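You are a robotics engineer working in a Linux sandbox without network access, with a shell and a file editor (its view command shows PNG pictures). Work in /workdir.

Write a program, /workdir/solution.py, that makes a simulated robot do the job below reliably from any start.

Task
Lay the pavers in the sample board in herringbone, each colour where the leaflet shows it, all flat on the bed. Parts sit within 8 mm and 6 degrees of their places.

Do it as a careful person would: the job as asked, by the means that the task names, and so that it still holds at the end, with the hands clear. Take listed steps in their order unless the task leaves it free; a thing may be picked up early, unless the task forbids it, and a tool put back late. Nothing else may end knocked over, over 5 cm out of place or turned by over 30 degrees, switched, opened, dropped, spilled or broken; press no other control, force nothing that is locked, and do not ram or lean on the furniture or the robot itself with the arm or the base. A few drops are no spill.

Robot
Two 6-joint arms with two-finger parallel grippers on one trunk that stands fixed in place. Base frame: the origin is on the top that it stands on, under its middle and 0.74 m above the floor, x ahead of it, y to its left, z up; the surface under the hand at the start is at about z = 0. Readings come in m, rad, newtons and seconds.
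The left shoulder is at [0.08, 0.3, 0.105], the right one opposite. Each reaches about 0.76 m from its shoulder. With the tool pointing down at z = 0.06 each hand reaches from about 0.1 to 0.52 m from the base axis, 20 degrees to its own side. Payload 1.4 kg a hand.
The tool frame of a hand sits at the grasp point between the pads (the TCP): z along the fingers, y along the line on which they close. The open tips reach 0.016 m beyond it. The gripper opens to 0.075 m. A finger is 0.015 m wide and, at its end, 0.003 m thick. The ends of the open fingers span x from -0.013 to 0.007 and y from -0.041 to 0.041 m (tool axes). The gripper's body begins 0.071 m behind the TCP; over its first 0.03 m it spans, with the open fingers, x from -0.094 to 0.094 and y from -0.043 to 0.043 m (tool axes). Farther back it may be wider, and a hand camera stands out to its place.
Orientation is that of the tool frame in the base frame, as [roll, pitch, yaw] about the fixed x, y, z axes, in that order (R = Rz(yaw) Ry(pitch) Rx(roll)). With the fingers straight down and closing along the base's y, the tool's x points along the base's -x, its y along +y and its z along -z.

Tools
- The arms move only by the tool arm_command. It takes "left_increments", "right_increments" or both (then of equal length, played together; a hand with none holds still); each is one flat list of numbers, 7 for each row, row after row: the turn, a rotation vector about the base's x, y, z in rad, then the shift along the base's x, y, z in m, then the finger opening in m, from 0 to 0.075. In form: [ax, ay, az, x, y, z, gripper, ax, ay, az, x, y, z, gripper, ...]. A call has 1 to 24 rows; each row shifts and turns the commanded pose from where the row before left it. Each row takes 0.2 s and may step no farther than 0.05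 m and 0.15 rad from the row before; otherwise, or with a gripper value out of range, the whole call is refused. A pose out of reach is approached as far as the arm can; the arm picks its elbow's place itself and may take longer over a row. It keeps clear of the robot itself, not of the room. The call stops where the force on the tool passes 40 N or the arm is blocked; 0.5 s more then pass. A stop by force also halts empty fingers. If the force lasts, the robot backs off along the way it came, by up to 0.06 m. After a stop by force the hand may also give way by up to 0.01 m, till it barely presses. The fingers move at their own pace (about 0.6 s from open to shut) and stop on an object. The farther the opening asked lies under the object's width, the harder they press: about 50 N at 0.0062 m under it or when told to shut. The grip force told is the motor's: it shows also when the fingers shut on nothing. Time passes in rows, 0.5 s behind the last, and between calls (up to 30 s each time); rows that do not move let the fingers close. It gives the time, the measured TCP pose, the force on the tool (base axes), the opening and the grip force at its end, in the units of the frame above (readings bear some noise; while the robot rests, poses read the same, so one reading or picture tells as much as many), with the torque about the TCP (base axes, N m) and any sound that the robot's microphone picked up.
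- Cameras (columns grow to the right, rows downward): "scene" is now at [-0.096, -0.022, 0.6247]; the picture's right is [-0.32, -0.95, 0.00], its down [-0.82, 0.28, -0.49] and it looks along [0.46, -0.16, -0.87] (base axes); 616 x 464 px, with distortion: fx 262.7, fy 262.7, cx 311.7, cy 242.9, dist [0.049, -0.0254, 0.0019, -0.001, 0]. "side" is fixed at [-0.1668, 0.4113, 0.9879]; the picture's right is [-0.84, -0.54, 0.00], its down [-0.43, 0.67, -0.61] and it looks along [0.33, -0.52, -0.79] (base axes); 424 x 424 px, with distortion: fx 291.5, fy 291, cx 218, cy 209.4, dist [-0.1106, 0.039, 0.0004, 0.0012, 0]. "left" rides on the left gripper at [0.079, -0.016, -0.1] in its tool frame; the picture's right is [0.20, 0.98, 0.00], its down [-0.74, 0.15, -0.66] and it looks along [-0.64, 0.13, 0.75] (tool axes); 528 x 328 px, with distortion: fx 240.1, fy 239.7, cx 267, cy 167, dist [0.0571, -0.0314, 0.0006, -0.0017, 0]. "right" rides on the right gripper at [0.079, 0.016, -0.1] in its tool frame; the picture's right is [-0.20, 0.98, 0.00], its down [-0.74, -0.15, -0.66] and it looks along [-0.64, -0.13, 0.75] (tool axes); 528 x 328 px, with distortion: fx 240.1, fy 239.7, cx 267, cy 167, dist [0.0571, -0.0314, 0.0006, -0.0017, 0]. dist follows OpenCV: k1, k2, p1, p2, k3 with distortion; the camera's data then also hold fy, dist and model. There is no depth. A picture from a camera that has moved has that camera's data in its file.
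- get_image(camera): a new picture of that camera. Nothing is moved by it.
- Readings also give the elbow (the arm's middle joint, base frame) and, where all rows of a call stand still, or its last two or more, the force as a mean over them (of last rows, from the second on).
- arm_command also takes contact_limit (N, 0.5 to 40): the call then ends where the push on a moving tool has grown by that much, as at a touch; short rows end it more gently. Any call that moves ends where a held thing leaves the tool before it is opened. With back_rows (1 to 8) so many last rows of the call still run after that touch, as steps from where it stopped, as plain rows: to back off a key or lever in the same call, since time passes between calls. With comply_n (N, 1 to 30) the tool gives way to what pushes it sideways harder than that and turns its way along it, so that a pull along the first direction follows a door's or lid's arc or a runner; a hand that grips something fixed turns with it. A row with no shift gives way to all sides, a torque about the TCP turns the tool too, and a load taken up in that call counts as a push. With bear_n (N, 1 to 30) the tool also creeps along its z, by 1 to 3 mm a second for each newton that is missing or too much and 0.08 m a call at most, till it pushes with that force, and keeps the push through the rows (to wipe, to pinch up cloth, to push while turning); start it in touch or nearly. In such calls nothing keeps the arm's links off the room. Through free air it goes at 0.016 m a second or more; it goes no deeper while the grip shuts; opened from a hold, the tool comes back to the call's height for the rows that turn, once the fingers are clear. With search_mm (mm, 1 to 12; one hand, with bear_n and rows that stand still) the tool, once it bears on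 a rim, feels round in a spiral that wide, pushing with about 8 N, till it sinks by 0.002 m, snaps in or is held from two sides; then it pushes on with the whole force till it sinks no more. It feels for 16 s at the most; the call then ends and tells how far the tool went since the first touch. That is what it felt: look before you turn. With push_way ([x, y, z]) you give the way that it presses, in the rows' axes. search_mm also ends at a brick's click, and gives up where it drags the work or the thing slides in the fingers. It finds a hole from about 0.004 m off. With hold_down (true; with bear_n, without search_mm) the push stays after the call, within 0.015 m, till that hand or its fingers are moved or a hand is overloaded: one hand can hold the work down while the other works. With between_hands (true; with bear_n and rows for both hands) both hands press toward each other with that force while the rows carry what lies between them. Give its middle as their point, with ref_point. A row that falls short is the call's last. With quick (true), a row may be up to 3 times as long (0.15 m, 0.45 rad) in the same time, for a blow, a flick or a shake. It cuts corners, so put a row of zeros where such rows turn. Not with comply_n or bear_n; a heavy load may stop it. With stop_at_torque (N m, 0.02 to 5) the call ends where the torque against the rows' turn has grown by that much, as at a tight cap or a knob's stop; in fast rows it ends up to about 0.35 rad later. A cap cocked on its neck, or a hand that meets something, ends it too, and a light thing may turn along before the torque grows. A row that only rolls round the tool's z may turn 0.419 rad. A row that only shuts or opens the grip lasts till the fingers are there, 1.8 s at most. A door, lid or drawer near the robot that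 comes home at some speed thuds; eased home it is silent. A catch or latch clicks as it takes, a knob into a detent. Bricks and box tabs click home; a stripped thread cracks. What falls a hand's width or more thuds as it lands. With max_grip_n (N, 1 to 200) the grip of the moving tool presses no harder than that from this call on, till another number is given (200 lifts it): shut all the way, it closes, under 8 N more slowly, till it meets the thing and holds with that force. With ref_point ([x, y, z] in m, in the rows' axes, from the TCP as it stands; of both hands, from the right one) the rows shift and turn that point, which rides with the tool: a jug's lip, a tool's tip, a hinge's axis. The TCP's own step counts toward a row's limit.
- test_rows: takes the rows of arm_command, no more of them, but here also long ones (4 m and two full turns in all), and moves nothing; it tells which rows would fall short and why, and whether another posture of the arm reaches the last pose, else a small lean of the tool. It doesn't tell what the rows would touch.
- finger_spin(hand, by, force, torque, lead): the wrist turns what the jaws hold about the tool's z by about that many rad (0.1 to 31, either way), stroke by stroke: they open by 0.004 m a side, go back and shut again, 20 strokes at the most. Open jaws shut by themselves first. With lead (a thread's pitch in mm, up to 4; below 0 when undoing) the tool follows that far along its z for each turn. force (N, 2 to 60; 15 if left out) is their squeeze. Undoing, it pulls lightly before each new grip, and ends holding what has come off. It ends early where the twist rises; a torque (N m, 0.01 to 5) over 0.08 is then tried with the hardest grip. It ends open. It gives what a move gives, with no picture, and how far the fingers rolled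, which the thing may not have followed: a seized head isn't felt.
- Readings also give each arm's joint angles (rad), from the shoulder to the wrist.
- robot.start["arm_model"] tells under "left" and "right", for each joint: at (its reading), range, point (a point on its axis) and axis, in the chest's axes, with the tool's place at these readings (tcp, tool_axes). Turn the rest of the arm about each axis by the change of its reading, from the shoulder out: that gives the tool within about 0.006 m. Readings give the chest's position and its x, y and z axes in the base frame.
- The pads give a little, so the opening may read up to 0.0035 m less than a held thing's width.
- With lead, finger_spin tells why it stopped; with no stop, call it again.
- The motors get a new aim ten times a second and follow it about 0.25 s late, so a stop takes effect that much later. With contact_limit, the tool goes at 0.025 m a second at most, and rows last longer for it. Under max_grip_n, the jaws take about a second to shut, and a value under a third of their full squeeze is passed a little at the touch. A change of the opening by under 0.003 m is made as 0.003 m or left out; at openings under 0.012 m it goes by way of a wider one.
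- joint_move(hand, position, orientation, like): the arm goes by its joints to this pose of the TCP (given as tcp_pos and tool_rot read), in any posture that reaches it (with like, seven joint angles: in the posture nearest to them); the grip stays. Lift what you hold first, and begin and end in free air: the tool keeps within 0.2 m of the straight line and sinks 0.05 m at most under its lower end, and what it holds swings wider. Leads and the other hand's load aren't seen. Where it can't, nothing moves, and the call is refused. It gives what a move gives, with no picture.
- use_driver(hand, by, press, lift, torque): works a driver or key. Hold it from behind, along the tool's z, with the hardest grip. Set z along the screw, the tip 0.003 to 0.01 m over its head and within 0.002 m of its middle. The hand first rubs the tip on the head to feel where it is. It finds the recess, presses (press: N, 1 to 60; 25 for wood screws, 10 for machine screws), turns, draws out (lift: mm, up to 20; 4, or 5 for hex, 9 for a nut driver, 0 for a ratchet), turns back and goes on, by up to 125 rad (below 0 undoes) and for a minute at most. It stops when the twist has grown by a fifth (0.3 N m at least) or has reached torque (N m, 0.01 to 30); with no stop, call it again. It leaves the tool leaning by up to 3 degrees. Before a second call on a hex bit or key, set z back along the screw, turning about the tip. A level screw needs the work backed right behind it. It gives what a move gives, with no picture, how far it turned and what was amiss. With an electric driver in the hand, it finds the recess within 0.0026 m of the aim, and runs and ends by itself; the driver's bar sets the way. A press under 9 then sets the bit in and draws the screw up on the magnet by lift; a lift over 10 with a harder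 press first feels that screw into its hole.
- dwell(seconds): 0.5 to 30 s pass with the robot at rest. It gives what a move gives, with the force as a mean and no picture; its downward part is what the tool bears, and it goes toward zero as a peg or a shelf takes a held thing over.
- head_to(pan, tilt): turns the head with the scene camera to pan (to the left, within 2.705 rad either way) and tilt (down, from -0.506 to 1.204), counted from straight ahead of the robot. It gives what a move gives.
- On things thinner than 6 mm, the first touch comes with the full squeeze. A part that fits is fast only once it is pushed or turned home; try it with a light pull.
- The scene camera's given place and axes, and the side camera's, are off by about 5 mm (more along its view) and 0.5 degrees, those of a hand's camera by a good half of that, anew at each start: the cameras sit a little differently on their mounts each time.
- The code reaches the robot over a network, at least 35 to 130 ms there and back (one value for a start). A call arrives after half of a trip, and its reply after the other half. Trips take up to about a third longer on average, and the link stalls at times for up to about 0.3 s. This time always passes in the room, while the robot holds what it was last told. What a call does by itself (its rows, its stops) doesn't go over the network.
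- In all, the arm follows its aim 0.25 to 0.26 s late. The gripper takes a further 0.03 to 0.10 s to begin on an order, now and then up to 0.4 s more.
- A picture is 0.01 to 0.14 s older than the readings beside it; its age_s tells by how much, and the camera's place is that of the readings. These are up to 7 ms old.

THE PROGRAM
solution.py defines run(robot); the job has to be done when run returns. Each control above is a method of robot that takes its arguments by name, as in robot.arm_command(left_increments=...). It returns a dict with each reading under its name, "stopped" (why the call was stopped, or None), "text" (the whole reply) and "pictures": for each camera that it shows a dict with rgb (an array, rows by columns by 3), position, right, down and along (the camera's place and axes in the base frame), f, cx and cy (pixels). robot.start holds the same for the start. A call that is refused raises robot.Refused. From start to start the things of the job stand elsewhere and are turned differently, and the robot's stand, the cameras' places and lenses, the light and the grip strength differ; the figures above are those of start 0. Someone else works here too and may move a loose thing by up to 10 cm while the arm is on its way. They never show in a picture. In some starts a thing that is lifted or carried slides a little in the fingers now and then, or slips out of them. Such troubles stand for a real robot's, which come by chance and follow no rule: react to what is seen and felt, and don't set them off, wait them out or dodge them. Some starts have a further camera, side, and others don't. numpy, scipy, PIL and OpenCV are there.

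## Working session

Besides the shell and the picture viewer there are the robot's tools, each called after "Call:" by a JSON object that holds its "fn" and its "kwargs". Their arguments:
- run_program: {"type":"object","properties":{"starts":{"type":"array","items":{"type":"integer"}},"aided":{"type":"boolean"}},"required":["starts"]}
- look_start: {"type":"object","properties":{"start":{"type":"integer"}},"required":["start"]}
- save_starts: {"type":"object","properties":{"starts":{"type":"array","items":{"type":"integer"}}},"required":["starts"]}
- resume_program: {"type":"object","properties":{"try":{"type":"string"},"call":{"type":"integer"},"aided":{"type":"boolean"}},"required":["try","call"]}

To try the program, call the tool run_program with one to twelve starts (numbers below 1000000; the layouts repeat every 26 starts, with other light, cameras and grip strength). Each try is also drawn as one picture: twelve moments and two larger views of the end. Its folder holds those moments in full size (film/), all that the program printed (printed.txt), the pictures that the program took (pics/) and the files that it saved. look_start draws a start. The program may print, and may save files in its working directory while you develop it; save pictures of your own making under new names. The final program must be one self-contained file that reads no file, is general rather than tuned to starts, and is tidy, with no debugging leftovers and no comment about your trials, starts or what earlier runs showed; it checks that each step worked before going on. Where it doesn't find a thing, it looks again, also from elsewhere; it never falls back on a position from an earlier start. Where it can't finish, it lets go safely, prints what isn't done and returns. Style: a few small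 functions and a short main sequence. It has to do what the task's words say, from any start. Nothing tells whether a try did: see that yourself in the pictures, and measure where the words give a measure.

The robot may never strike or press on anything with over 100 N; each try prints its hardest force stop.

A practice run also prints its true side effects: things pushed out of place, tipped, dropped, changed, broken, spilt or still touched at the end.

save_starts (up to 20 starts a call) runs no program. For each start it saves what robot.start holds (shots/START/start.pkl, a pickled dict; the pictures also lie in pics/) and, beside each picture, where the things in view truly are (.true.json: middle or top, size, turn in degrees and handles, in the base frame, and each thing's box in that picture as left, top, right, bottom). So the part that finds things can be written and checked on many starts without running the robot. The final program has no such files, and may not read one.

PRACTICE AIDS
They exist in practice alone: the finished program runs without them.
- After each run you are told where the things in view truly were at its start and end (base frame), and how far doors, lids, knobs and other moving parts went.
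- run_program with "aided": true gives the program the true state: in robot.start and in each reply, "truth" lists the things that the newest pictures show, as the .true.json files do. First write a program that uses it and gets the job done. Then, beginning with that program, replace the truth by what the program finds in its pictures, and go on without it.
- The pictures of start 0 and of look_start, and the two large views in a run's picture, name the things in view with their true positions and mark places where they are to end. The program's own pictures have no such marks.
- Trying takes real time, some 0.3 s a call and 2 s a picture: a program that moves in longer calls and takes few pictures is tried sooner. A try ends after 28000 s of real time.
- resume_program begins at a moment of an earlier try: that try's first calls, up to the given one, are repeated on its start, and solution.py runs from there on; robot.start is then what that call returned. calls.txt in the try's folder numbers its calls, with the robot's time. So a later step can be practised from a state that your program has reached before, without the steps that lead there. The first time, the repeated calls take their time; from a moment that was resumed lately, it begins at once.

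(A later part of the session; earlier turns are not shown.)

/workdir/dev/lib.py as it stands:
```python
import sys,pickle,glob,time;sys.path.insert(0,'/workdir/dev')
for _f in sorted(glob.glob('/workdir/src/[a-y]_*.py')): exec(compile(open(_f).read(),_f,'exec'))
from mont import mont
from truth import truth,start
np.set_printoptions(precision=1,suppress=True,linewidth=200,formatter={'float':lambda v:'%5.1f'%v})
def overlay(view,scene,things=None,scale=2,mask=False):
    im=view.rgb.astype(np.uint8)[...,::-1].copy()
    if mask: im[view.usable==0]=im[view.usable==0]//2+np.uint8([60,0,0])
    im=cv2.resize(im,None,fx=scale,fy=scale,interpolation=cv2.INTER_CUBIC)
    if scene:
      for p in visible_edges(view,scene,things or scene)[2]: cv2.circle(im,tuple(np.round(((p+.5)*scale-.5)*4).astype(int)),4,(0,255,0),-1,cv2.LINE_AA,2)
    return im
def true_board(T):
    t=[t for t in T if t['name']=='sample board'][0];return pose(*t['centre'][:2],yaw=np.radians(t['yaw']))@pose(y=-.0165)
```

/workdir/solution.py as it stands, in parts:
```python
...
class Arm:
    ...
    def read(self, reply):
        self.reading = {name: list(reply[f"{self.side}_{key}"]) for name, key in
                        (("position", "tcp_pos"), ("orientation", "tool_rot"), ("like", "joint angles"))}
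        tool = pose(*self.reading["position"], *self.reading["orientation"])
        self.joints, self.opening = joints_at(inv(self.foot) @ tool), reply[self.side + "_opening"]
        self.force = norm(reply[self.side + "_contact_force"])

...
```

View /workdir/dev/end032.png

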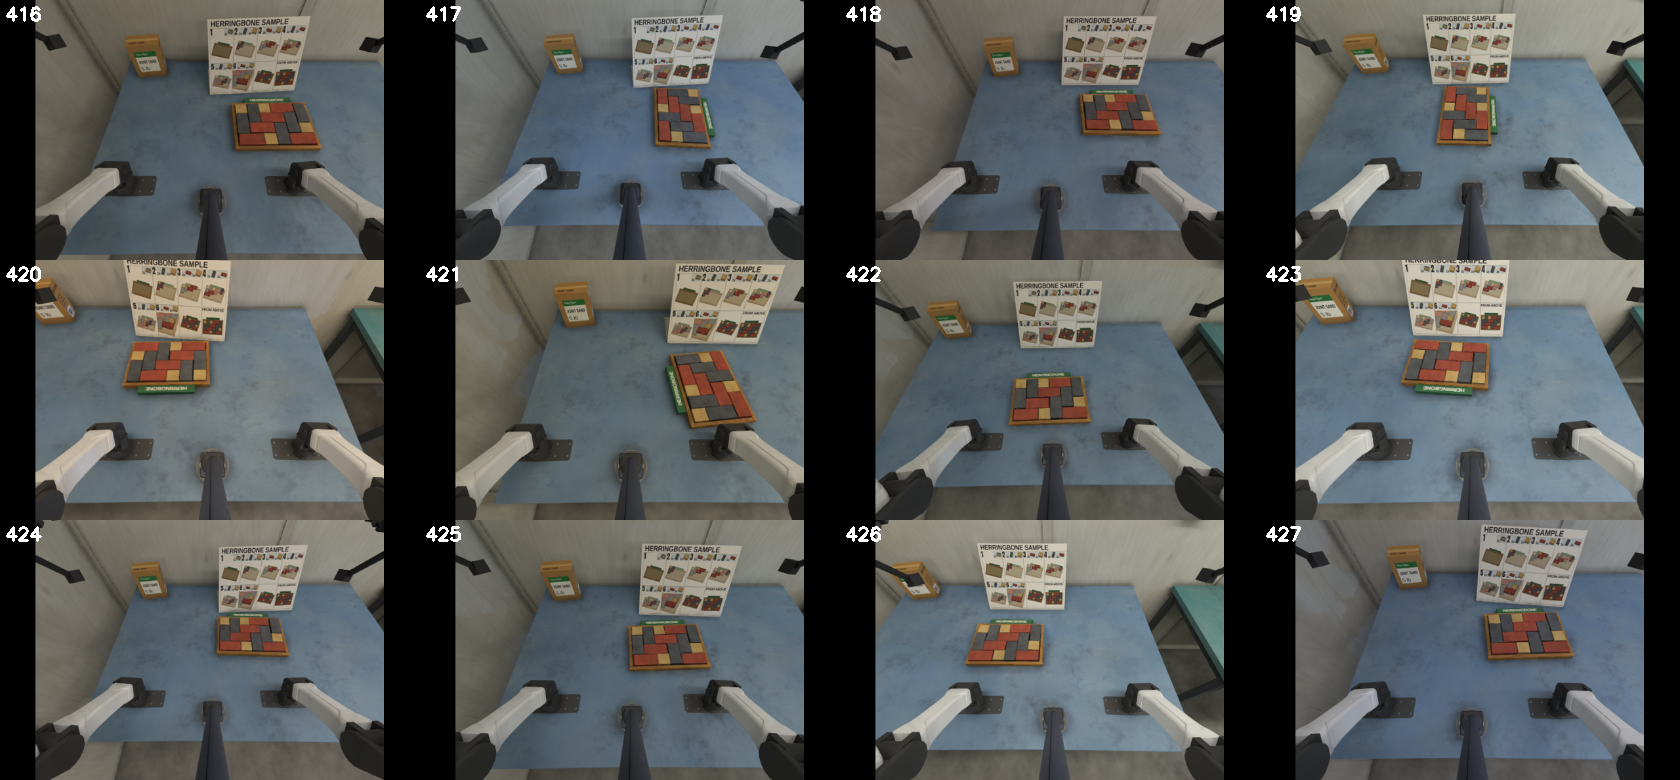

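Call:
{"fn": "run_program", "kwargs": {"starts": [428,430,432,433,434,435,436,437,438,439,440,441]}}

```text
start 428: the program ran to its end; ended at 1167 s after 891 calls; force stops 0; side effects: none; picture: runs/033_start428/film.png
truly, at the start (base frame, m): sample board middle [0.409, 0.204, 0.013], turned -86.0 degrees; clay paver middle [0.41, 0.439, 0.013], turned 174.0 degrees; clay paver middle [0.216, -0.097, 0.013], turned 120.0 degrees; clay paver middle [0.542, 0.694, 0.013], turned 65.0 degrees; clay paver middle [0.529, -0.102, 0.013], turned 33.0 degrees; clay paver middle [0.511, 0.501, 0.013], turned 99.0 degrees; clay paver middle [0.127, 0.048, 0.013], turned -9.0 degrees; clay paver middle [0.359, 0.575, 0.013], turned -5.0 degrees; clay paver middle [0.219, -0.306, 0.013], turned -130.0 degrees; clay paver middle [0.233, 0.724, 0.013], turned 165.0 degrees; clay paver middle [0.368, -0.104, 0.013], turned 18.0 degrees; half paver middle [0.233, 0.483, 0.013], turned 133.0 degrees; half paver middle [0.475, -0.216, 0.013], turned 35.0 degrees; half paver middle [0.108, 0.487, 0.013], turned 34.0 degrees; half paver middle [0.395, -0.324, 0.013], turned -93.0 degrees
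truly, at the end (base frame, m): sample board middle [0.409, 0.204, 0.013], turned -86.0 degrees; clay paver middle [0.42, 0.204, 0.025], turned 94.0 degrees; clay paver middle [0.475, 0.156, 0.025], turned 94.0 degrees; clay paver middle [0.322, 0.096, 0.025], turned -86.0 degrees; clay paver middle [0.309, 0.301, 0.025], turned 94.0 degrees; clay paver middle [0.364, 0.255, 0.025], turned -87.0 degrees; clay paver middle [0.439, 0.281, 0.025], turned 4.0 degrees; clay paver middle [0.385, 0.332, 0.025], turned 4.0 degrees; clay paver middle [0.342, 0.174, 0.025], turned -176.0 degrees; clay paver middle [0.452, 0.076, 0.025], turned -176.0 degrees; clay paver middle [0.401, 0.126, 0.025], turned 5.0 degrees; half paver middle [0.462, 0.334, 0.025], turned 94.0 degrees; half paver middle [0.374, 0.073, 0.025], turned 4.0 degrees; half paver middle [0.469, 0.232, 0.025], turned 94.0 degrees; half paver middle [0.313, 0.225, 0.025], turned -176.0 degrees

start 430: the program ran to its end; ended at 1060 s after 823 calls; force stops 0; side effects: none; picture: runs/033_start430/film.png
truly, at the start (base frame, m): sample board middle [0.388, 0.086, 0.013], turned -96.0 degrees; clay paver middle [0.496, 0.475, 0.013], turned -102.0 degrees; clay paver middle [0.371, -0.213, 0.013], turned 177.0 degrees; clay paver middle [0.305, 0.628, 0.013], turned -142.0 degrees; clay paver middle [0.463, -0.14, 0.013], turned 3.0 degrees; clay paver middle [0.124, 0.456, 0.013], turned -178.0 degrees; clay paver middle [0.328, -0.14, 0.013], turned -3.0 degrees; clay paver middle [0.247, 0.387, 0.013], turned 49.0 degrees; clay paver middle [0.313, -0.352, 0.013], turned -51.0 degrees; clay paver middle [0.484, 0.36, 0.013], turned -14.0 degrees; clay paver middle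 [0.57, -0.264, 0.013], turned 130.0 degrees; half paver middle [0.143, 0.154, 0.013], turned -2.0 degrees; half paver middle [0.113, -0.094, 0.013], turned 141.0 degrees; half paver middle [0.544, 0.595, 0.013], turned -48.0 degrees; half paver middle [0.487, -0.418, 0.013], turned -45.0 degrees; leaflet middle [0.679, 0.099, 0.133], turned -93.0 degrees
truly, at the end (base frame, m): sample board middle [0.388, 0.086, 0.013], turned -96.0 degrees; clay paver middle [0.444, 0.031, 0.025], turned 85.0 degrees; clay paver middle [0.304, 0.199, 0.025], turned 84.0 degrees; clay paver middle [0.399, 0.085, 0.025], turned 84.0 degrees; clay paver middle [0.285, -0.008, 0.025], turned 85.0 degrees; clay paver middle [0.354, 0.144, 0.025], turned 85.0 degrees; clay paver middle [0.409, -0.043, 0.025], turned -5.0 degrees; clay paver middle [0.386, 0.217, 0.025], turned -6.0 degrees; clay paver middle [0.364, 0.012, 0.025], turned -6.0 degrees; clay paver middle [0.431, 0.159, 0.025], turned -5.0 degrees; clay paver middle [0.317, 0.067, 0.025], turned 175.0 degrees; half paver middle [0.462, 0.207, 0.025], turned -96.0 degrees; half paver middle [0.452, 0.106, 0.025], turned -95.0 degrees; half paver middle [0.333, -0.037, 0.025], turned 175.0 degrees; half paver middle [0.298, 0.122, 0.025], turned -6.0 degrees

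start 432: the program ran to its end; ended at 1062 s after 837 calls; force stops 0; side effects: none; picture: runs/033_start432/film.png
truly, at the start (base frame, m): sample board middle [0.342, 0.209, 0.013], turned -92.0 degrees; clay paver middle [0.332, 0.463, 0.013], turned -108.0 degrees; clay paver middle [0.127, 0.074, 0.013], turned 47.0 degrees; clay paver middle [0.126, 0.494, 0.013], turned -169.0 degrees; clay paver middle [0.29, -0.292, 0.013], turned -63.0 degrees; clay paver middle [0.384, 0.612, 0.013], turned 93.0 degrees; clay paver middle [0.169, -0.117, 0.013], turned 90.0 degrees; clay paver middle [0.256, 0.662, 0.013], turned -152.0 degrees; clay paver middle [0.416, -0.222, 0.013], turned -98.0 degrees; clay paver middle [0.464, 0.505, 0.013], turned 3.0 degrees; clay paver middle [0.531, -0.148, 0.013], turned 45.0 degrees; half paver middle [0.138, 0.177, 0.013], turned 90.0 degrees; half paver middle [0.393, -0.084, 0.013], turned -161.0 degrees; half paver middle [0.484, 0.658, 0.013], turned 77.0 degrees; half paver middle [0.532, -0.262, 0.013], turned -19.0 degrees
truly, at the end (base frame, m): sample board middle [0.342, 0.209, 0.013], turned -92.0 degrees; clay paver middle [0.353, 0.21, 0.025], turned 89.0 degrees; clay paver middle [0.252, 0.315, 0.025], turned -91.0 degrees; clay paver middle [0.403, 0.159, 0.025], turned 89.0 degrees; clay paver middle [0.245, 0.108, 0.025], turned 89.0 degrees; clay paver middle [0.303, 0.264, 0.025], turned -92.0 degrees; clay paver middle [0.38, 0.286, 0.025], turned 178.0 degrees; clay paver middle [0.33, 0.339, 0.025], turned 178.0 degrees; clay paver middle [0.326, 0.132, 0.025], turned 178.0 degrees; clay paver middle [0.375, 0.078, 0.025], turned -2.0 degrees; clay paver middle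 [0.274, 0.186, 0.025], turned -1.0 degrees; half paver middle [0.404, 0.235, 0.025], turned -2.0 degrees; half paver middle [0.408, 0.336, 0.025], turned -2.0 degrees; half paver middle [0.295, 0.082, 0.025], turned -2.0 degrees; half paver middle [0.249, 0.239, 0.025], turned -92.0 degrees
A buff paver has slipped out of the fingers; looking for it.
A buff paver has slipped out of the fingers; looking for it.

start 433: the program ran to its end; ended at 1140 s after 862 calls; force stops 0; side effects: none; picture: runs/033_start433/film.png
truly, at the start (base frame, m): sample board middle [0.381, 0.088, 0.013], turned -86.0 degrees; clay paver middle [0.179, 0.358, 0.013], turned -166.0 degrees; clay paver middle [0.392, -0.277, 0.013], turned 87.0 degrees; clay paver middle [0.235, 0.456, 0.013], turned -177.0 degrees; clay paver middle [0.431, -0.139, 0.013], turned -1.0 degrees; clay paver middle [0.557, 0.439, 0.013], turned -71.0 degrees; clay paver middle [0.124, 0.017, 0.013], turned 39.0 degrees; clay paver middle [0.333, 0.362, 0.013], turned 167.0 degrees; clay paver middle [0.492, -0.397, 0.013], turned -172.0 degrees; clay paver middle [0.48, 0.327, 0.013], turned 2.0 degrees; clay paver middle [0.551, -0.285, 0.013], turned 35.0 degrees; half paver middle [0.367, 0.447, 0.013], turned -164.0 degrees; half paver middle [0.187, -0.192, 0.013], turned -178.0 degrees; half paver middle [0.453, 0.48, 0.013], turned 158.0 degrees; half paver middle [0.301, -0.184, 0.013], turned -97.0 degrees; leaflet middle [0.671, 0.036, 0.133], turned -85.0 degrees
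truly, at the end (base frame, m): sample board middle [0.381, 0.088, 0.013], turned -86.0 degrees; clay paver middle [0.294, -0.022, 0.025], turned -86.0 degrees; clay paver middle [0.392, 0.091, 0.025], turned -86.0 degrees; clay paver middle [0.447, 0.043, 0.025], turned 94.0 degrees; clay paver middle [0.337, 0.139, 0.025], turned -87.0 degrees; clay paver middle [0.28, 0.185, 0.025], turned -86.0 degrees; clay paver middle [0.315, 0.06, 0.025], turned 5.0 degrees; clay paver middle [0.358, 0.217, 0.025], turned -176.0 degrees; clay paver middle [0.426, -0.039, 0.025], turned -176.0 degrees; clay paver middle [0.412, 0.168, 0.025], turned 4.0 degrees; clay paver middle [0.372, 0.013, 0.025], turned 4.0 degrees; half paver middle [0.435, 0.22, 0.025], turned 94.0 degrees; half paver middle [0.287, 0.108, 0.025], turned -175.0 degrees; half paver middle [0.441, 0.12, 0.025], turned 4.0 degrees; half paver middle [0.35, -0.044, 0.025], turned -87.0 degrees

start 434: the program ran to its end; ended at 1109 s after 851 calls; force stops 0; side effects: none; picture: runs/033_start434/film.png
truly, at the start (base frame, m): sample board middle [0.307, 0.134, 0.013], turned -88.0 degrees; clay paver middle [0.52, 0.521, 0.013], turned 26.0 degrees; clay paver middle [0.176, -0.178, 0.013], turned 171.0 degrees; clay paver middle [0.074, 0.489, 0.013], turned -157.0 degrees; clay paver middle [0.427, -0.091, 0.013], turned -7.0 degrees; clay paver middle [0.144, 0.617, 0.013], turned 168.0 degrees; clay paver middle [0.24, -0.095, 0.013], turned 1.0 degrees; clay paver middle [0.256, 0.451, 0.013], turned 81.0 degrees; clay paver middle [0.323, -0.272, 0.013], turned 163.0 degrees; clay paver middle [0.365, 0.378, 0.013], turned -32.0 degrees; clay paver middle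 [0.434, -0.174, 0.013], turned -11.0 degrees; half paver middle [0.03, 0.106, 0.013], turned -44.0 degrees; half paver middle [0.112, -0.055, 0.013], turned -13.0 degrees; half paver middle [0.393, 0.471, 0.013], turned -99.0 degrees; half paver middle [0.608, -0.244, 0.013], turned -177.0 degrees; leaflet middle [0.634, 0.159, 0.133], turned -88.0 degrees
truly, at the end (base frame, m): sample board middle [0.307, 0.134, 0.013], turned -88.0 degrees; clay paver middle [0.266, 0.187, 0.025], turned -88.0 degrees; clay paver middle [0.217, 0.028, 0.025], turned -89.0 degrees; clay paver middle [0.318, 0.134, 0.025], turned 91.0 degrees; clay paver middle [0.21, 0.235, 0.025], turned 92.0 degrees; clay paver middle [0.371, 0.084, 0.025], turned -88.0 degrees; clay paver middle [0.347, 0.006, 0.025], turned 2.0 degrees; clay paver middle [0.286, 0.264, 0.025], turned 2.0 degrees; clay paver middle [0.295, 0.055, 0.025], turned -178.0 degrees; clay paver middle [0.341, 0.211, 0.025], turned 1.0 degrees; clay paver middle [0.24, 0.106, 0.025], turned 2.0 degrees; half paver middle [0.212, 0.156, 0.025], turned 92.0 degrees; half paver middle [0.367, 0.16, 0.025], turned 92.0 degrees; half paver middle [0.364, 0.263, 0.025], turned -175.0 degrees; half paver middle [0.271, 0.003, 0.025], turned 92.0 degrees
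A red paver has slipped out of the fingers; looking for it.
A buff paver has slipped out of the fingers; looking for it.
A red paver has slipped out of the fingers; looking for it.

start 435: the program ran to its end; ended at 1275 s after 918 calls; force stops 0; side effects: none; picture: runs/033_start435/film.png
truly, at the start (base frame, m): sample board middle [0.386, -0.017, 0.013], turned -89.0 degrees; clay paver middle [0.148, 0.17, 0.013], turned -174.0 degrees; clay paver middle [0.042, -0.12, 0.013], turned 121.0 degrees; clay paver middle [0.292, 0.531, 0.013], turned 179.0 degrees; clay paver middle [0.436, -0.242, 0.013], turned 11.0 degrees; clay paver middle [0.191, 0.38, 0.013], turned -1.0 degrees; clay paver middle [0.272, -0.31, 0.013], turned 29.0 degrees; clay paver middle [0.569, 0.496, 0.013], turned -15.0 degrees; clay paver middle [0.168, -0.431, 0.013], turned 71.0 degrees; clay paver middle [0.594, 0.277, 0.013], turned 14.0 degrees; clay paver middle [0.42, -0.348, 0.013], turned -16.0 degrees; half paver middle [0.181, -0.02, 0.013], turned -81.0 degrees; half paver middle [0.109, 0.03, 0.013], turned 1.0 degrees; half paver middle [0.309, 0.249, 0.013], turned 51.0 degrees; half paver middle [0.488, -0.48, 0.013], turned -152.0 degrees; leaflet middle [0.655, -0.09, 0.133], turned -91.0 degrees
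truly, at the end (base frame, m): sample board middle [0.386, -0.017, 0.013], turned -89.0 degrees; clay paver middle [0.342, 0.036, 0.025], turned 91.0 degrees; clay paver middle [0.293, -0.121, 0.025], turned 91.0 degrees; clay paver middle [0.394, -0.016, 0.025], turned 91.0 degrees; clay paver middle [0.448, -0.066, 0.025], turned 91.0 degrees; clay paver middle [0.291, 0.084, 0.025], turned -89.0 degrees; clay paver middle [0.418, 0.061, 0.025], turned 1.0 degrees; clay paver middle [0.318, -0.045, 0.025], turned 1.0 degrees; clay paver middle [0.425, -0.146, 0.025], turned -179.0 degrees; clay paver middle [0.371, -0.095, 0.025], turned -179.0 degrees; clay paver middle [0.367, 0.113, 0.025], turned 1.0 degrees; half paver middle [0.444, 0.111, 0.025], turned -179.0 degrees; half paver middle [0.348, -0.147, 0.025], turned -91.0 degrees; half paver middle [0.447, 0.01, 0.025], turned 1.0 degrees; half paver middle [0.292, 0.005, 0.025], turned -89.0 degrees
A dark paver has slipped out of the fingers; looking for it.

start 436: the program ran to its end; ended at 1163 s after 887 calls; force stops 0; side effects: none; picture: runs/033_start436/film.png
truly, at the start (base frame, m): sample board middle [0.369, 0.311, 0.013], turned -95.0 degrees; clay paver middle [0.336, 0.572, 0.013], turned -48.0 degrees; clay paver middle [0.622, -0.048, 0.013], turned 81.0 degrees; clay paver middle [0.425, 0.719, 0.013], turned -4.0 degrees; clay paver middle [0.433, 0.073, 0.013], turned -167.0 degrees; clay paver middle [0.555, 0.673, 0.013], turned -68.0 degrees; clay paver middle [0.186, 0.01, 0.013], turned -71.0 degrees; clay paver middle [0.188, 0.641, 0.013], turned -80.0 degrees; clay paver middle [0.154, -0.155, 0.013], turned 9.0 degrees; clay paver middle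 [0.456, 0.561, 0.013], turned 1.0 degrees; clay paver middle [0.457, -0.093, 0.013], turned 74.0 degrees; half paver middle [0.127, 0.454, 0.013], turned 17.0 degrees; half paver middle [0.148, 0.212, 0.013], turned 159.0 degrees; half paver middle [0.244, 0.768, 0.013], turned -178.0 degrees; half paver middle [0.337, -0.226, 0.013], turned 53.0 degrees
truly, at the end (base frame, m): sample board middle [0.369, 0.311, 0.013], turned -95.0 degrees; clay paver middle [0.426, 0.256, 0.025], turned 85.0 degrees; clay paver middle [0.268, 0.217, 0.025], turned 85.0 degrees; clay paver middle [0.335, 0.367, 0.025], turned 85.0 degrees; clay paver middle [0.381, 0.31, 0.025], turned 85.0 degrees; clay paver middle [0.288, 0.423, 0.025], turned 85.0 degrees; clay paver middle [0.367, 0.442, 0.025], turned -5.0 degrees; clay paver middle [0.413, 0.384, 0.025], turned 175.0 degrees; clay paver middle [0.348, 0.234, 0.025], turned -6.0 degrees; clay paver middle [0.394, 0.178, 0.025], turned -5.0 degrees; clay paver middle [0.299, 0.291, 0.025], turned 175.0 degrees; half paver middle [0.434, 0.331, 0.025], turned -95.0 degrees; half paver middle [0.316, 0.185, 0.025], turned -96.0 degrees; half paver middle [0.442, 0.434, 0.025], turned -95.0 degrees; half paver middle [0.278, 0.345, 0.025], turned -95.0 degrees

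start 437: the program ran to its end; ended at 1107 s after 872 calls; force stops 0; side effects: none; picture: runs/033_start437/film.png
truly, at the start (base frame, m): sample board middle [0.364, 0.2, 0.013], turned -90.0 degrees; clay paver middle [0.336, 0.427, 0.013], turned -2.0 degrees; clay paver middle [0.344, -0.147, 0.013], turned -15.0 degrees; clay paver middle [0.182, 0.433, 0.013], turned -14.0 degrees; clay paver middle [0.545, -0.195, 0.013], turned 15.0 degrees; clay paver middle [0.476, 0.57, 0.013], turned -4.0 degrees; clay paver middle [0.284, -0.043, 0.013], turned -26.0 degrees; clay paver middle [0.205, 0.594, 0.013], turned 88.0 degrees; clay paver middle [0.136, -0.115, 0.013], turned 177.0 degrees; clay paver middle [0.474, 0.459, 0.013], turned 49.0 degrees; clay paver middle [0.476, -0.064, 0.013], turned 140.0 degrees; half paver middle [0.139, 0.192, 0.013], turned 23.0 degrees; half paver middle [0.153, 0.015, 0.013], turned -114.0 degrees; half paver middle [0.411, 0.711, 0.013], turned 159.0 degrees; half paver middle [0.37, -0.235, 0.013], turned 26.0 degrees
truly, at the end (base frame, m): sample board middle [0.364, 0.2, 0.013], turned -90.0 degrees; clay paver middle [0.426, 0.152, 0.025], turned -90.0 degrees; clay paver middle [0.269, 0.302, 0.025], turned -90.0 degrees; clay paver middle [0.374, 0.203, 0.025], turned -91.0 degrees; clay paver middle [0.271, 0.097, 0.025], turned 90.0 degrees; clay paver middle [0.324, 0.254, 0.025], turned 90.0 degrees; clay paver middle [0.401, 0.07, 0.025], turned 0.0 degrees; clay paver middle [0.4, 0.279, 0.025], turned 0.0 degrees; clay paver middle [0.35, 0.33, 0.025], turned 180.0 degrees; clay paver middle [0.349, 0.125, 0.025], turned 2.0 degrees; clay paver middle [0.297, 0.175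, 0.025], turned -179.0 degrees; half paver middle [0.427, 0.228, 0.025], turned 91.0 degrees; half paver middle [0.426, 0.33, 0.025], turned -90.0 degrees; half paver middle [0.27, 0.226, 0.025], turned 0.0 degrees; half paver middle [0.321, 0.074, 0.025], turned 90.0 degrees

start 438: the program ran to its end; ended at 1004 s after 808 calls; force stops 0; side effects: none; picture: runs/033_start438/film.png
truly, at the start (base frame, m): sample board middle [0.383, 0.113, 0.013], turned -91.0 degrees; clay paver middle [0.306, 0.384, 0.013], turned 25.0 degrees; clay paver middle [0.26, -0.19, 0.013], turned -86.0 degrees; clay paver middle [0.18, 0.561, 0.013], turned 173.0 degrees; clay paver middle [0.599, -0.233, 0.013], turned 53.0 degrees; clay paver middle [0.573, 0.444, 0.013], turned 19.0 degrees; clay paver middle [0.157, 0.015, 0.013], turned 85.0 degrees; clay paver middle [0.382, 0.571, 0.013], turned -21.0 degrees; clay paver middle [0.277, -0.294, 0.013], turned -7.0 degrees; clay paver middle [0.441, 0.368, 0.013], turned -16.0 degrees; clay paver middle [0.445, -0.232, 0.013], turned 5.0 degrees; half paver middle [0.135, 0.152, 0.013], turned 19.0 degrees; half paver middle [0.187, -0.167, 0.013], turned 4.0 degrees; half paver middle [0.197, 0.451, 0.013], turned 129.0 degrees; half paver middle [0.442, -0.338, 0.013], turned 144.0 degrees; leaflet middle [0.676, 0.172, 0.133], turned -93.0 degrees
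truly, at the end (base frame, m): sample board middle [0.383, 0.113, 0.013], turned -91.0 degrees; clay paver middle [0.394, 0.113, 0.025], turned -91.0 degrees; clay paver middle [0.343, 0.167, 0.025], turned 89.0 degrees; clay paver middle [0.444, 0.061, 0.025], turned 89.0 degrees; clay paver middle [0.288, 0.011, 0.025], turned 89.0 degrees; clay paver middle [0.291, 0.218, 0.025], turned -92.0 degrees; clay paver middle [0.369, 0.243, 0.025], turned 179.0 degrees; clay paver middle [0.367, 0.036, 0.025], turned -1.0 degrees; clay paver middle [0.315, 0.088, 0.025], turned -1.0 degrees; clay paver middle [0.419, 0.189, 0.025], turned -1.0 degrees; clay paver middle [0.414, -0.015, 0.025], turned -1.0 degrees; half paver middle [0.338, -0.015, 0.025], turned -91.0 degrees; half paver middle [0.445, 0.138, 0.025], turned -1.0 degrees; half paver middle [0.447, 0.239, 0.025], turned -90.0 degrees; half paver middle [0.291, 0.141, 0.025], turned 179.0 degrees

start 439: the program ran to its end; ended at 1212 s after 936 calls; force stops 0; side effects: none; picture: runs/033_start439/film.png
truly, at the start (base frame, m): sample board middle [0.397, -0.214, 0.013], turned -96.0 degrees; clay paver middle [0.064, 0.145, 0.013], turned -154.0 degrees; clay paver middle [0.268, -0.518, 0.013], turned 4.0 degrees; clay paver middle [0.313, 0.27, 0.013], turned 45.0 degrees; clay paver middle [0.492, -0.73, 0.013], turned 53.0 degrees; clay paver middle [0.349, 0.015, 0.013], turned -179.0 degrees; clay paver middle [0.307, -0.445, 0.013], turned 3.0 degrees; clay paver middle [0.168, 0.021, 0.013], turned -153.0 degrees; clay paver middle [0.127, -0.586, 0.013], turned 53.0 degrees; clay paver middle [0.341, 0.128, 0.013], turned 33.0 degrees; clay paver middle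 [0.439, -0.553, 0.013], turned 36.0 degrees; half paver middle [0.125, -0.168, 0.013], turned -102.0 degrees; half paver middle [0.194, -0.377, 0.013], turned -98.0 degrees; half paver middle [0.556, 0.205, 0.013], turned -102.0 degrees; half paver middle [0.261, -0.684, 0.013], turned 74.0 degrees; box of joint sand middle [0.718, 0.36, 0.085], turned -81.0 degrees
truly, at the end (base frame, m): sample board middle [0.397, -0.214, 0.013], turned -96.0 degrees; clay paver middle [0.315, -0.102, 0.025], turned -97.0 degrees; clay paver middle [0.409, -0.215, 0.025], turned -98.0 degrees; clay paver middle [0.363, -0.156, 0.025], turned -98.0 degrees; clay paver middle [0.293, -0.304, 0.025], turned -96.0 degrees; clay paver middle [0.453, -0.27, 0.025], turned -97.0 degrees; clay paver middle [0.419, -0.346, 0.025], turned -6.0 degrees; clay paver middle [0.374, -0.288, 0.025], turned 173.0 degrees; clay paver middle [0.395, -0.083, 0.025], turned 174.0 degrees; clay paver middle [0.326, -0.231, 0.025], turned 174.0 degrees; clay paver middle [0.442, -0.142, 0.025], turned -6.0 degrees; half paver middle [0.34, -0.334, 0.025], turned 174.0 degrees; half paver middle [0.462, -0.195, 0.025], turned 173.0 degrees; half paver middle [0.306, -0.178, 0.025], turned 84.0 degrees; half paver middle [0.47, -0.092, 0.025], turned 174.0 degrees
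A buff paver has slipped out of the fingers; looking for it.
A dark paver has slipped out of the fingers; looking for it.

start 440: the program ran to its end; ended at 1051 s after 797 calls; force stops 0; side effects: none; picture: runs/033_start440/film.png
truly, at the start (base frame, m): sample board middle [0.307, -0.311, 0.013], turned 177.0 degrees; clay paver middle [-0.004, -0.104, 0.013], turned 155.0 degrees; clay paver middle [0.077, -0.642, 0.013], turned -101.0 degrees; clay paver middle [0.442, -0.084, 0.013], turned -134.0 degrees; clay paver middle [0.442, -0.537, 0.013], turned 6.0 degrees; clay paver middle [0.14, -0.004, 0.013], turned -82.0 degrees; clay paver middle [0.229, -0.537, 0.013], turned 8.0 degrees; clay paver middle [0.278, 0.025, 0.013], turned 2.0 degrees; clay paver middle [0.196, -0.749, 0.013], turned -141.0 degrees; clay paver middle [0.504, 0.185, 0.013], turned -74.0 degrees; clay paver middle [0.378, -0.701, 0.013], turned -173.0 degrees; half paver middle [0.235, -0.103, 0.013], turned 68.0 degrees; half paver middle [0.267, -0.625, 0.013], turned 131.0 degrees; half paver middle [0.437, 0.013, 0.013], turned -92.0 degrees; half paver middle [0.431, -0.792, 0.013], turned 15.0 degrees; leaflet middle [0.625, -0.26, 0.133], turned -93.0 degrees
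truly, at the end (base frame, m): sample board middle [0.307, -0.311, 0.013], turned 177.0 degrees; clay paver middle [0.209, -0.211, 0.025], turned 177.0 degrees; clay paver middle [0.254, -0.37, 0.025], turned -4.0 degrees; clay paver middle [0.308, -0.319, 0.025], turned 177.0 degrees; clay paver middle [0.364, -0.271, 0.025], turned -3.0 degrees; clay paver middle [0.413, -0.223, 0.025], turned 177.0 degrees; clay paver middle [0.385, -0.349, 0.025], turned -93.0 degrees; clay paver middle [0.438, -0.303, 0.025], turned -93.0 degrees; clay paver middle [0.175, -0.34, 0.025], turned 87.0 degrees; clay paver middle [0.285, -0.241, 0.025], turned -93.0 degrees; clay paver middle [0.231, -0.291, 0.025], turned 89.0 degrees; half paver middle [0.434, -0.38, 0.025], turned -93.0 degrees; half paver middle [0.33, -0.372, 0.025], turned -3.0 degrees; half paver middle [0.336, -0.219, 0.025], turned -93.0 degrees; half paver middle [0.18, -0.264, 0.025], turned -93.0 degrees

start 441: the program ran to its end; ended at 1276 s after 930 calls; force stops 0; side effects: none; picture: runs/033_start441/film.png
truly, at the start (base frame, m): sample board middle [0.364, -0.251, 0.013], turned -86.0 degrees; clay paver middle [0.382, 0.016, 0.013], turned -28.0 degrees; clay paver middle [0.128, -0.465, 0.013], turned 29.0 degrees; clay paver middle [0.067, -0.12, 0.013], turned -79.0 degrees; clay paver middle [0.495, -0.52, 0.013], turned -170.0 degrees; clay paver middle [0.39, 0.244, 0.013], turned -113.0 degrees; clay paver middle [0.259, -0.518, 0.013], turned 20.0 degrees; clay paver middle [0.372, 0.118, 0.013], turned 4.0 degrees; clay paver middle [0.244, -0.668, 0.013], turned 138.0 degrees; clay paver middle [0.21, 0.193, 0.013], turned 157.0 degrees; clay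 paver middle [0.617, -0.607, 0.013], turned 68.0 degrees; half paver middle [0.237, 0.012, 0.013], turned 6.0 degrees; half paver middle [0.157, -0.215, 0.013], turned -25.0 degrees; half paver middle [0.573, 0.129, 0.013], turned -176.0 degrees; half paver middle [0.483, -0.647, 0.013], turned 5.0 degrees; leaflet middle [0.669, -0.149, 0.133], turned -93.0 degrees
truly, at the end (base frame, m): sample board middle [0.364, -0.251, 0.013], turned -86.0 degrees; clay paver middle [0.43, -0.295, 0.025], turned 94.0 degrees; clay paver middle [0.32, -0.199, 0.025], turned -86.0 degrees; clay paver middle [0.277, -0.359, 0.025], turned 94.0 degrees; clay paver middle [0.375, -0.247, 0.025], turned 93.0 degrees; clay paver middle [0.264, -0.154, 0.025], turned 94.0 degrees; clay paver middle [0.338, -0.122, 0.025], turned 4.0 degrees; clay paver middle [0.41, -0.377, 0.025], turned 4.0 degrees; clay paver middle [0.394, -0.17, 0.025], turned -176.0 degrees; clay paver middle [0.356, -0.329, 0.025], turned -176.0 degrees; clay paver middle [0.299, -0.281, 0.025], turned 4.0 degrees; half paver middle [0.417, -0.119, 0.025], turned 93.0 degrees; half paver middle [0.424, -0.219, 0.025], turned -87.0 degrees; half paver middle [0.269, -0.231, 0.025], turned 4.0 degrees; half paver middle [0.334, -0.382, 0.025], turned -87.0 degrees
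```

```bash
cd /workdir && cat > dev/end033.txt <<'EOF'
428 409 204 -86|420 204 94 475 156 94 322 96 -86 309 301 94 364 255 -87 439 281 4 385 332 4 342 174 -176 452 76 -176 401 126 5 462 334 94 374 73 4 469 232 94 313 225 -176
430 388 86 -96|444 31 85 304 199 84 399 85 84 285 -8 85 354 144 85 409 -43 -5 386 217 -6 364 12 -6 431 159 -5 317 67 175 462 207 -96 452 106 -95 333 -37 175 298 122 -6
432 342 209 -92|353 210 89 252 315 -91 403 159 89 245 108 89 303 264 -92 380 286 178 330 339 178 326 132 178 375 78 -2 274 186 -1 404 235 -2 408 336 -2 295 82 -2 249 239 -92
433 381 88 -86|294 -22 -86 392 91 -86 447 43 94 337 139 -87 280 185 -86 315 60 5 358 217 -176 426 -39 -176 412 168 4 372 13 4 435 220 94 287 108 -175 441 120 4 350 -44 -87
434 307 134 -88|266 187 -88 217 28 -89 318 134 91 210 235 92 371 84 -88 347 6 2 286 264 2 295 55 -178 341 211 1 240 106 2 212 156 92 367 160 92 364 263 -175 271 3 92
435 386 -17 -89|342 36 91 293 -121 91 394 -16 91 448 -66 91 291 84 -89 418 61 1 318 -45 1 425 -146 -179 371 -95 -179 367 113 1 444 111 -179 348 -147 -91 447 10 1 292 5 -89
436 369 311 -95|426 256 85 268 217 85 335 367 85 381 310 85 288 423 85 367 442 -5 413 384 175 348 234 -6 394 178 -5 299 291 175 434 331 -95 316 185 -96 442 434 -95 278 345 -95
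437 364 200 -90|426 152 -90 269 302 -90 374 203 -91 271 97 90 324 254 90 401 70 0 400 279 0 350 330 180 349 125 2 297 175 -179 427 228 91 426 330 -90 270 226 0 321 74 90
438 383 113 -91|394 113 -91 343 167 89 444 61 89 288 11 89 291 218 -92 369 243 179 367 36 -1 315 88 -1 419 189 -1 414 -15 -1 338 -15 -91 445 138 -1 447 239 -90 291 141 179
439 397 -214 -96|315 -102 -97 409 -215 -98 363 -156 -98 293 -304 -96 453 -270 -97 419 -346 -6 374 -288 173 395 -83 174 326 -231 174 442 -142 -6 340 -334 174 462 -195 173 306 -178 84 470 -92 174
440 307 -311 177|209 -211 177 254 -370 -4 308 -319 177 364 -271 -3 413 -223 177 385 -349 -93 438 -303 -93 175 -340 87 285 -241 -93 231 -291 89 434 -380 -93 330 -372 -3 336 -219 -93 180 -264 -93
441 364 -251 -86|430 -295 94 320 -199 -86 277 -359 94 375 -247 93 264 -154 94 338 -122 4 410 -377 4 394 -170 -176 356 -329 -176 299 -281 4 417 -119 93 424 -219 -87 269 -231 4 334 -382 -87
EOF
cat dev/final.py; python dev/final.py 033 | cut -c1-120; ls -la dev/end033.png solution.py
```

```text
exec(open('dev/lib.py').read())
# the tool lists five red, five dark, four half pavers; all z read 0.025
run=sys.argv[1];ims=[]
for l in open(f'dev/end{run}.txt'):
    a,b=l.split('|');n,x,y,w=map(float,a.split());P=np.array(b.split(),float).reshape(-1,3);assert len(P)==14
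    B=pose(x/1e3,y/1e3,yaw=np.radians(w))@pose(y=-.0165);K=np.array(['red']*5+['dark']*5+['buff']*4);o=[];used=set()
    for s in PATTERN:
        N=B@slot_of((*s[:3],0,0));d=norm(P[:,:2]-N[:2,3]*1e3,axis=1)+1e3*(K!=s[0]);i=d.argmin();used.add(i);m=90 if s[0]=='buff' else 180
        o.append((d[i],abs((P[i,2]-np.degrees(yaw_of(N))+m/2)%m-m/2)))
    d=f'runs/{run}_start{int(n)}';c=open(d+'/calls.txt').read()
    print(int(n),len(used),'max %.1f mm %.0f deg'%tuple(np.max(o,0)),'printed',repr(open(d+'/printed.txt').read()[:400]))
    im=cv2.imread(sorted(glob.glob(d+'/film/*.png'))[-1]);im=cv2.resize(im,(420,int(420*im.shape[0]/im.shape[1])));im=cv2.copyMakeBorder(im,0,420,0,0,0)[:260];cv2.putText(im,str(int(n)),(5,20),0,.6,(255,255,255),2);ims.append(im)
ims+=[ims[0]*0]*(-len(ims)%4)
cv2.imwrite(f'dev/end{run}.png',np.vstack([np.hstack(ims[i:i+4]) for i in range(0,len(ims),4)]))
428 14 max 4.0 mm 1 deg printed ''
430 14 max 4.1 mm 1 deg printed ''
432 14 max 4.3 mm 1 deg printed 'A buff paver has slipped out of the fingers; looking for it.\nA buff paver has slipped 
433 14 max 4.4 mm 1 deg printed ''
434 14 max 4.1 mm 3 deg printed 'A red paver has slipped out of the fingers; looking for it.\nA buff paver has slipped o
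435 14 max 3.3 mm 2 deg printed 'A dark paver has slipped out of the fingers; looking for it.\n'
436 14 max 4.1 mm 1 deg printed ''
437 14 max 4.0 mm 2 deg printed ''
438 14 max 3.4 mm 1 deg printed ''
439 14 max 5.0 mm 2 deg printed 'A buff paver has slipped out of the fingers; looking for it.\nA dark paver has slipped 
440 14 max 3.0 mm 2 deg printed ''
441 14 max 3.7 mm 1 deg printed ''
-rw-r--r-- 1 agent agent 1390969 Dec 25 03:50 dev/end033.png
-rw-r--r-- 1 agent agent   71338 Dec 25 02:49 solution.py
```

View /workdir/dev/end033.png

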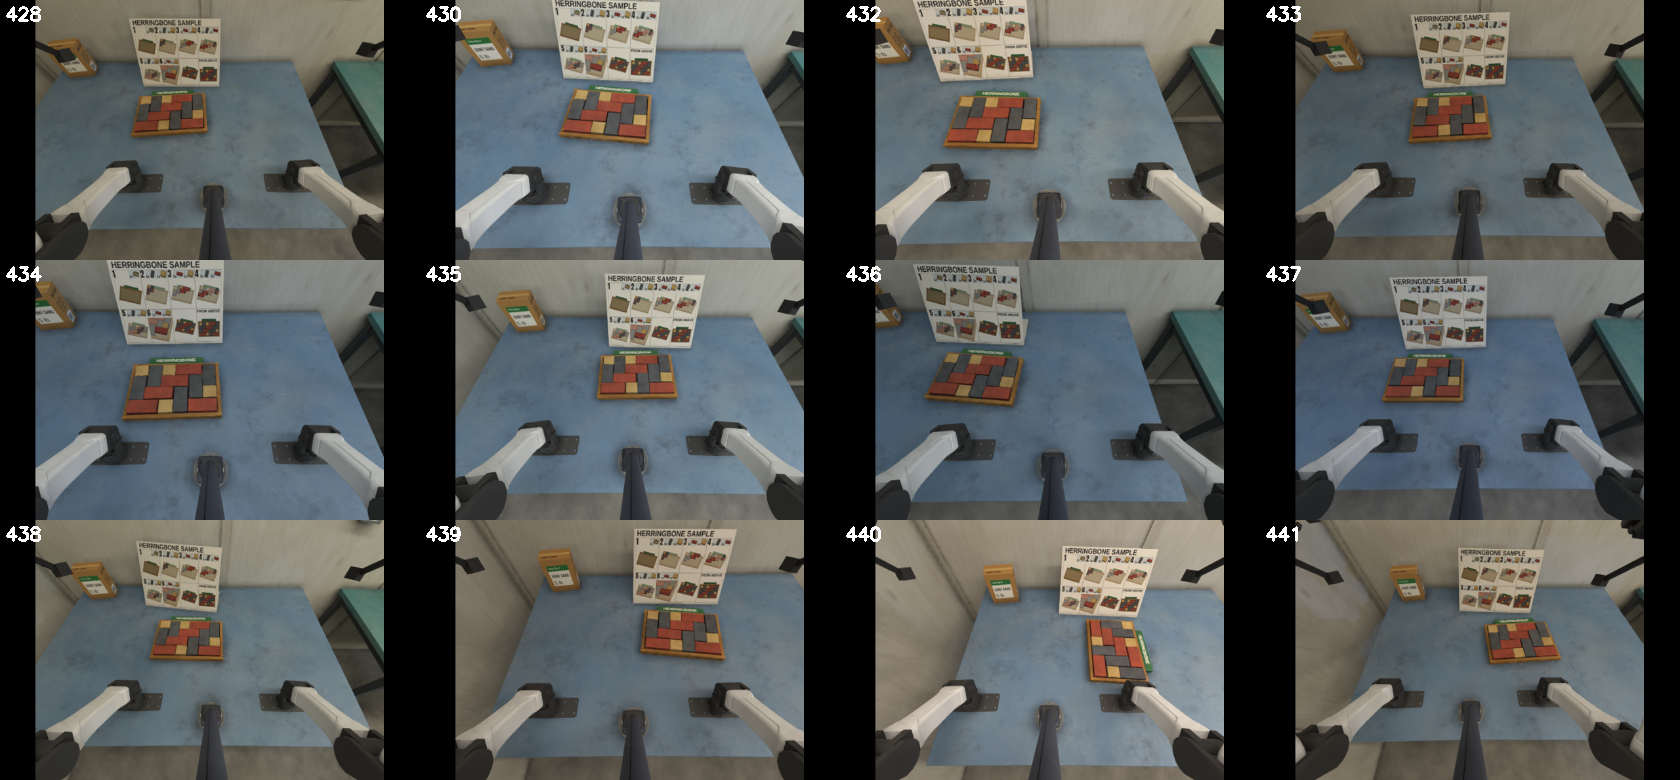

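```bash
cd /workdir && for d in runs/032_start* runs/033_start*; do echo "$d slips=$(grep -c slipped $d/printed.txt) notdone=$(grep -c 'Not done' $d/printed.txt) other=$(grep -vc slipped $d/printed.txt)"; done; python dev/final.py 032 | cut -c1-30; grep -nE "open\(|truth|pickle|imwrite|imread|np\.load|np\.save" solution.py; python -c "import ast;ast.parse(open('solution.py').read());print('parses')"
```

```text
runs/032_start416 slips=0 notdone=0 other=0
runs/032_start417 slips=0 notdone=0 other=0
runs/032_start418 slips=2 notdone=0 other=0
runs/032_start419 slips=1 notdone=0 other=0
runs/032_start420 slips=2 notdone=0 other=0
runs/032_start421 slips=0 notdone=0 other=0
runs/032_start422 slips=0 notdone=0 other=0
runs/032_start423 slips=0 notdone=0 other=0
runs/032_start424 slips=0 notdone=0 other=0
runs/032_start425 slips=1 notdone=0 other=0
runs/032_start426 slips=2 notdone=0 other=0
runs/032_start427 slips=1 notdone=0 other=0
runs/033_start428 slips=0 notdone=0 other=0
runs/033_start430 slips=0 notdone=0 other=0
runs/033_start432 slips=2 notdone=0 other=0
runs/033_start433 slips=0 notdone=0 other=0
runs/033_start434 slips=3 notdone=0 other=0
runs/033_start435 slips=1 notdone=0 other=0
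runs/033_start436 slips=0 notdone=0 other=0
runs/033_start437 slips=0 notdone=0 other=0
runs/033_start438 slips=0 notdone=0 other=0
runs/033_start439 slips=2 notdone=0 other=0
runs/033_start440 slips=0 notdone=0 other=0
runs/033_start441 slips=0 notdone=0 other=0
416 14 max 3.4 mm 2 deg printe
417 14 max 3.6 mm 2 deg printe
418 14 max 4.3 mm 1 deg printe
419 14 max 4.3 mm 1 deg printe
420 14 max 4.1 mm 1 deg printe
421 14 max 4.1 mm 1 deg printe
422 14 max 3.8 mm 1 deg printe
423 14 max 4.7 mm 2 deg printe
424 14 max 4.9 mm 2 deg printe
425 14 max 4.5 mm 1 deg printe
426 14 max 4.7 mm 3 deg printe
427 14 max 4.4 mm 2 deg printe
parses
```

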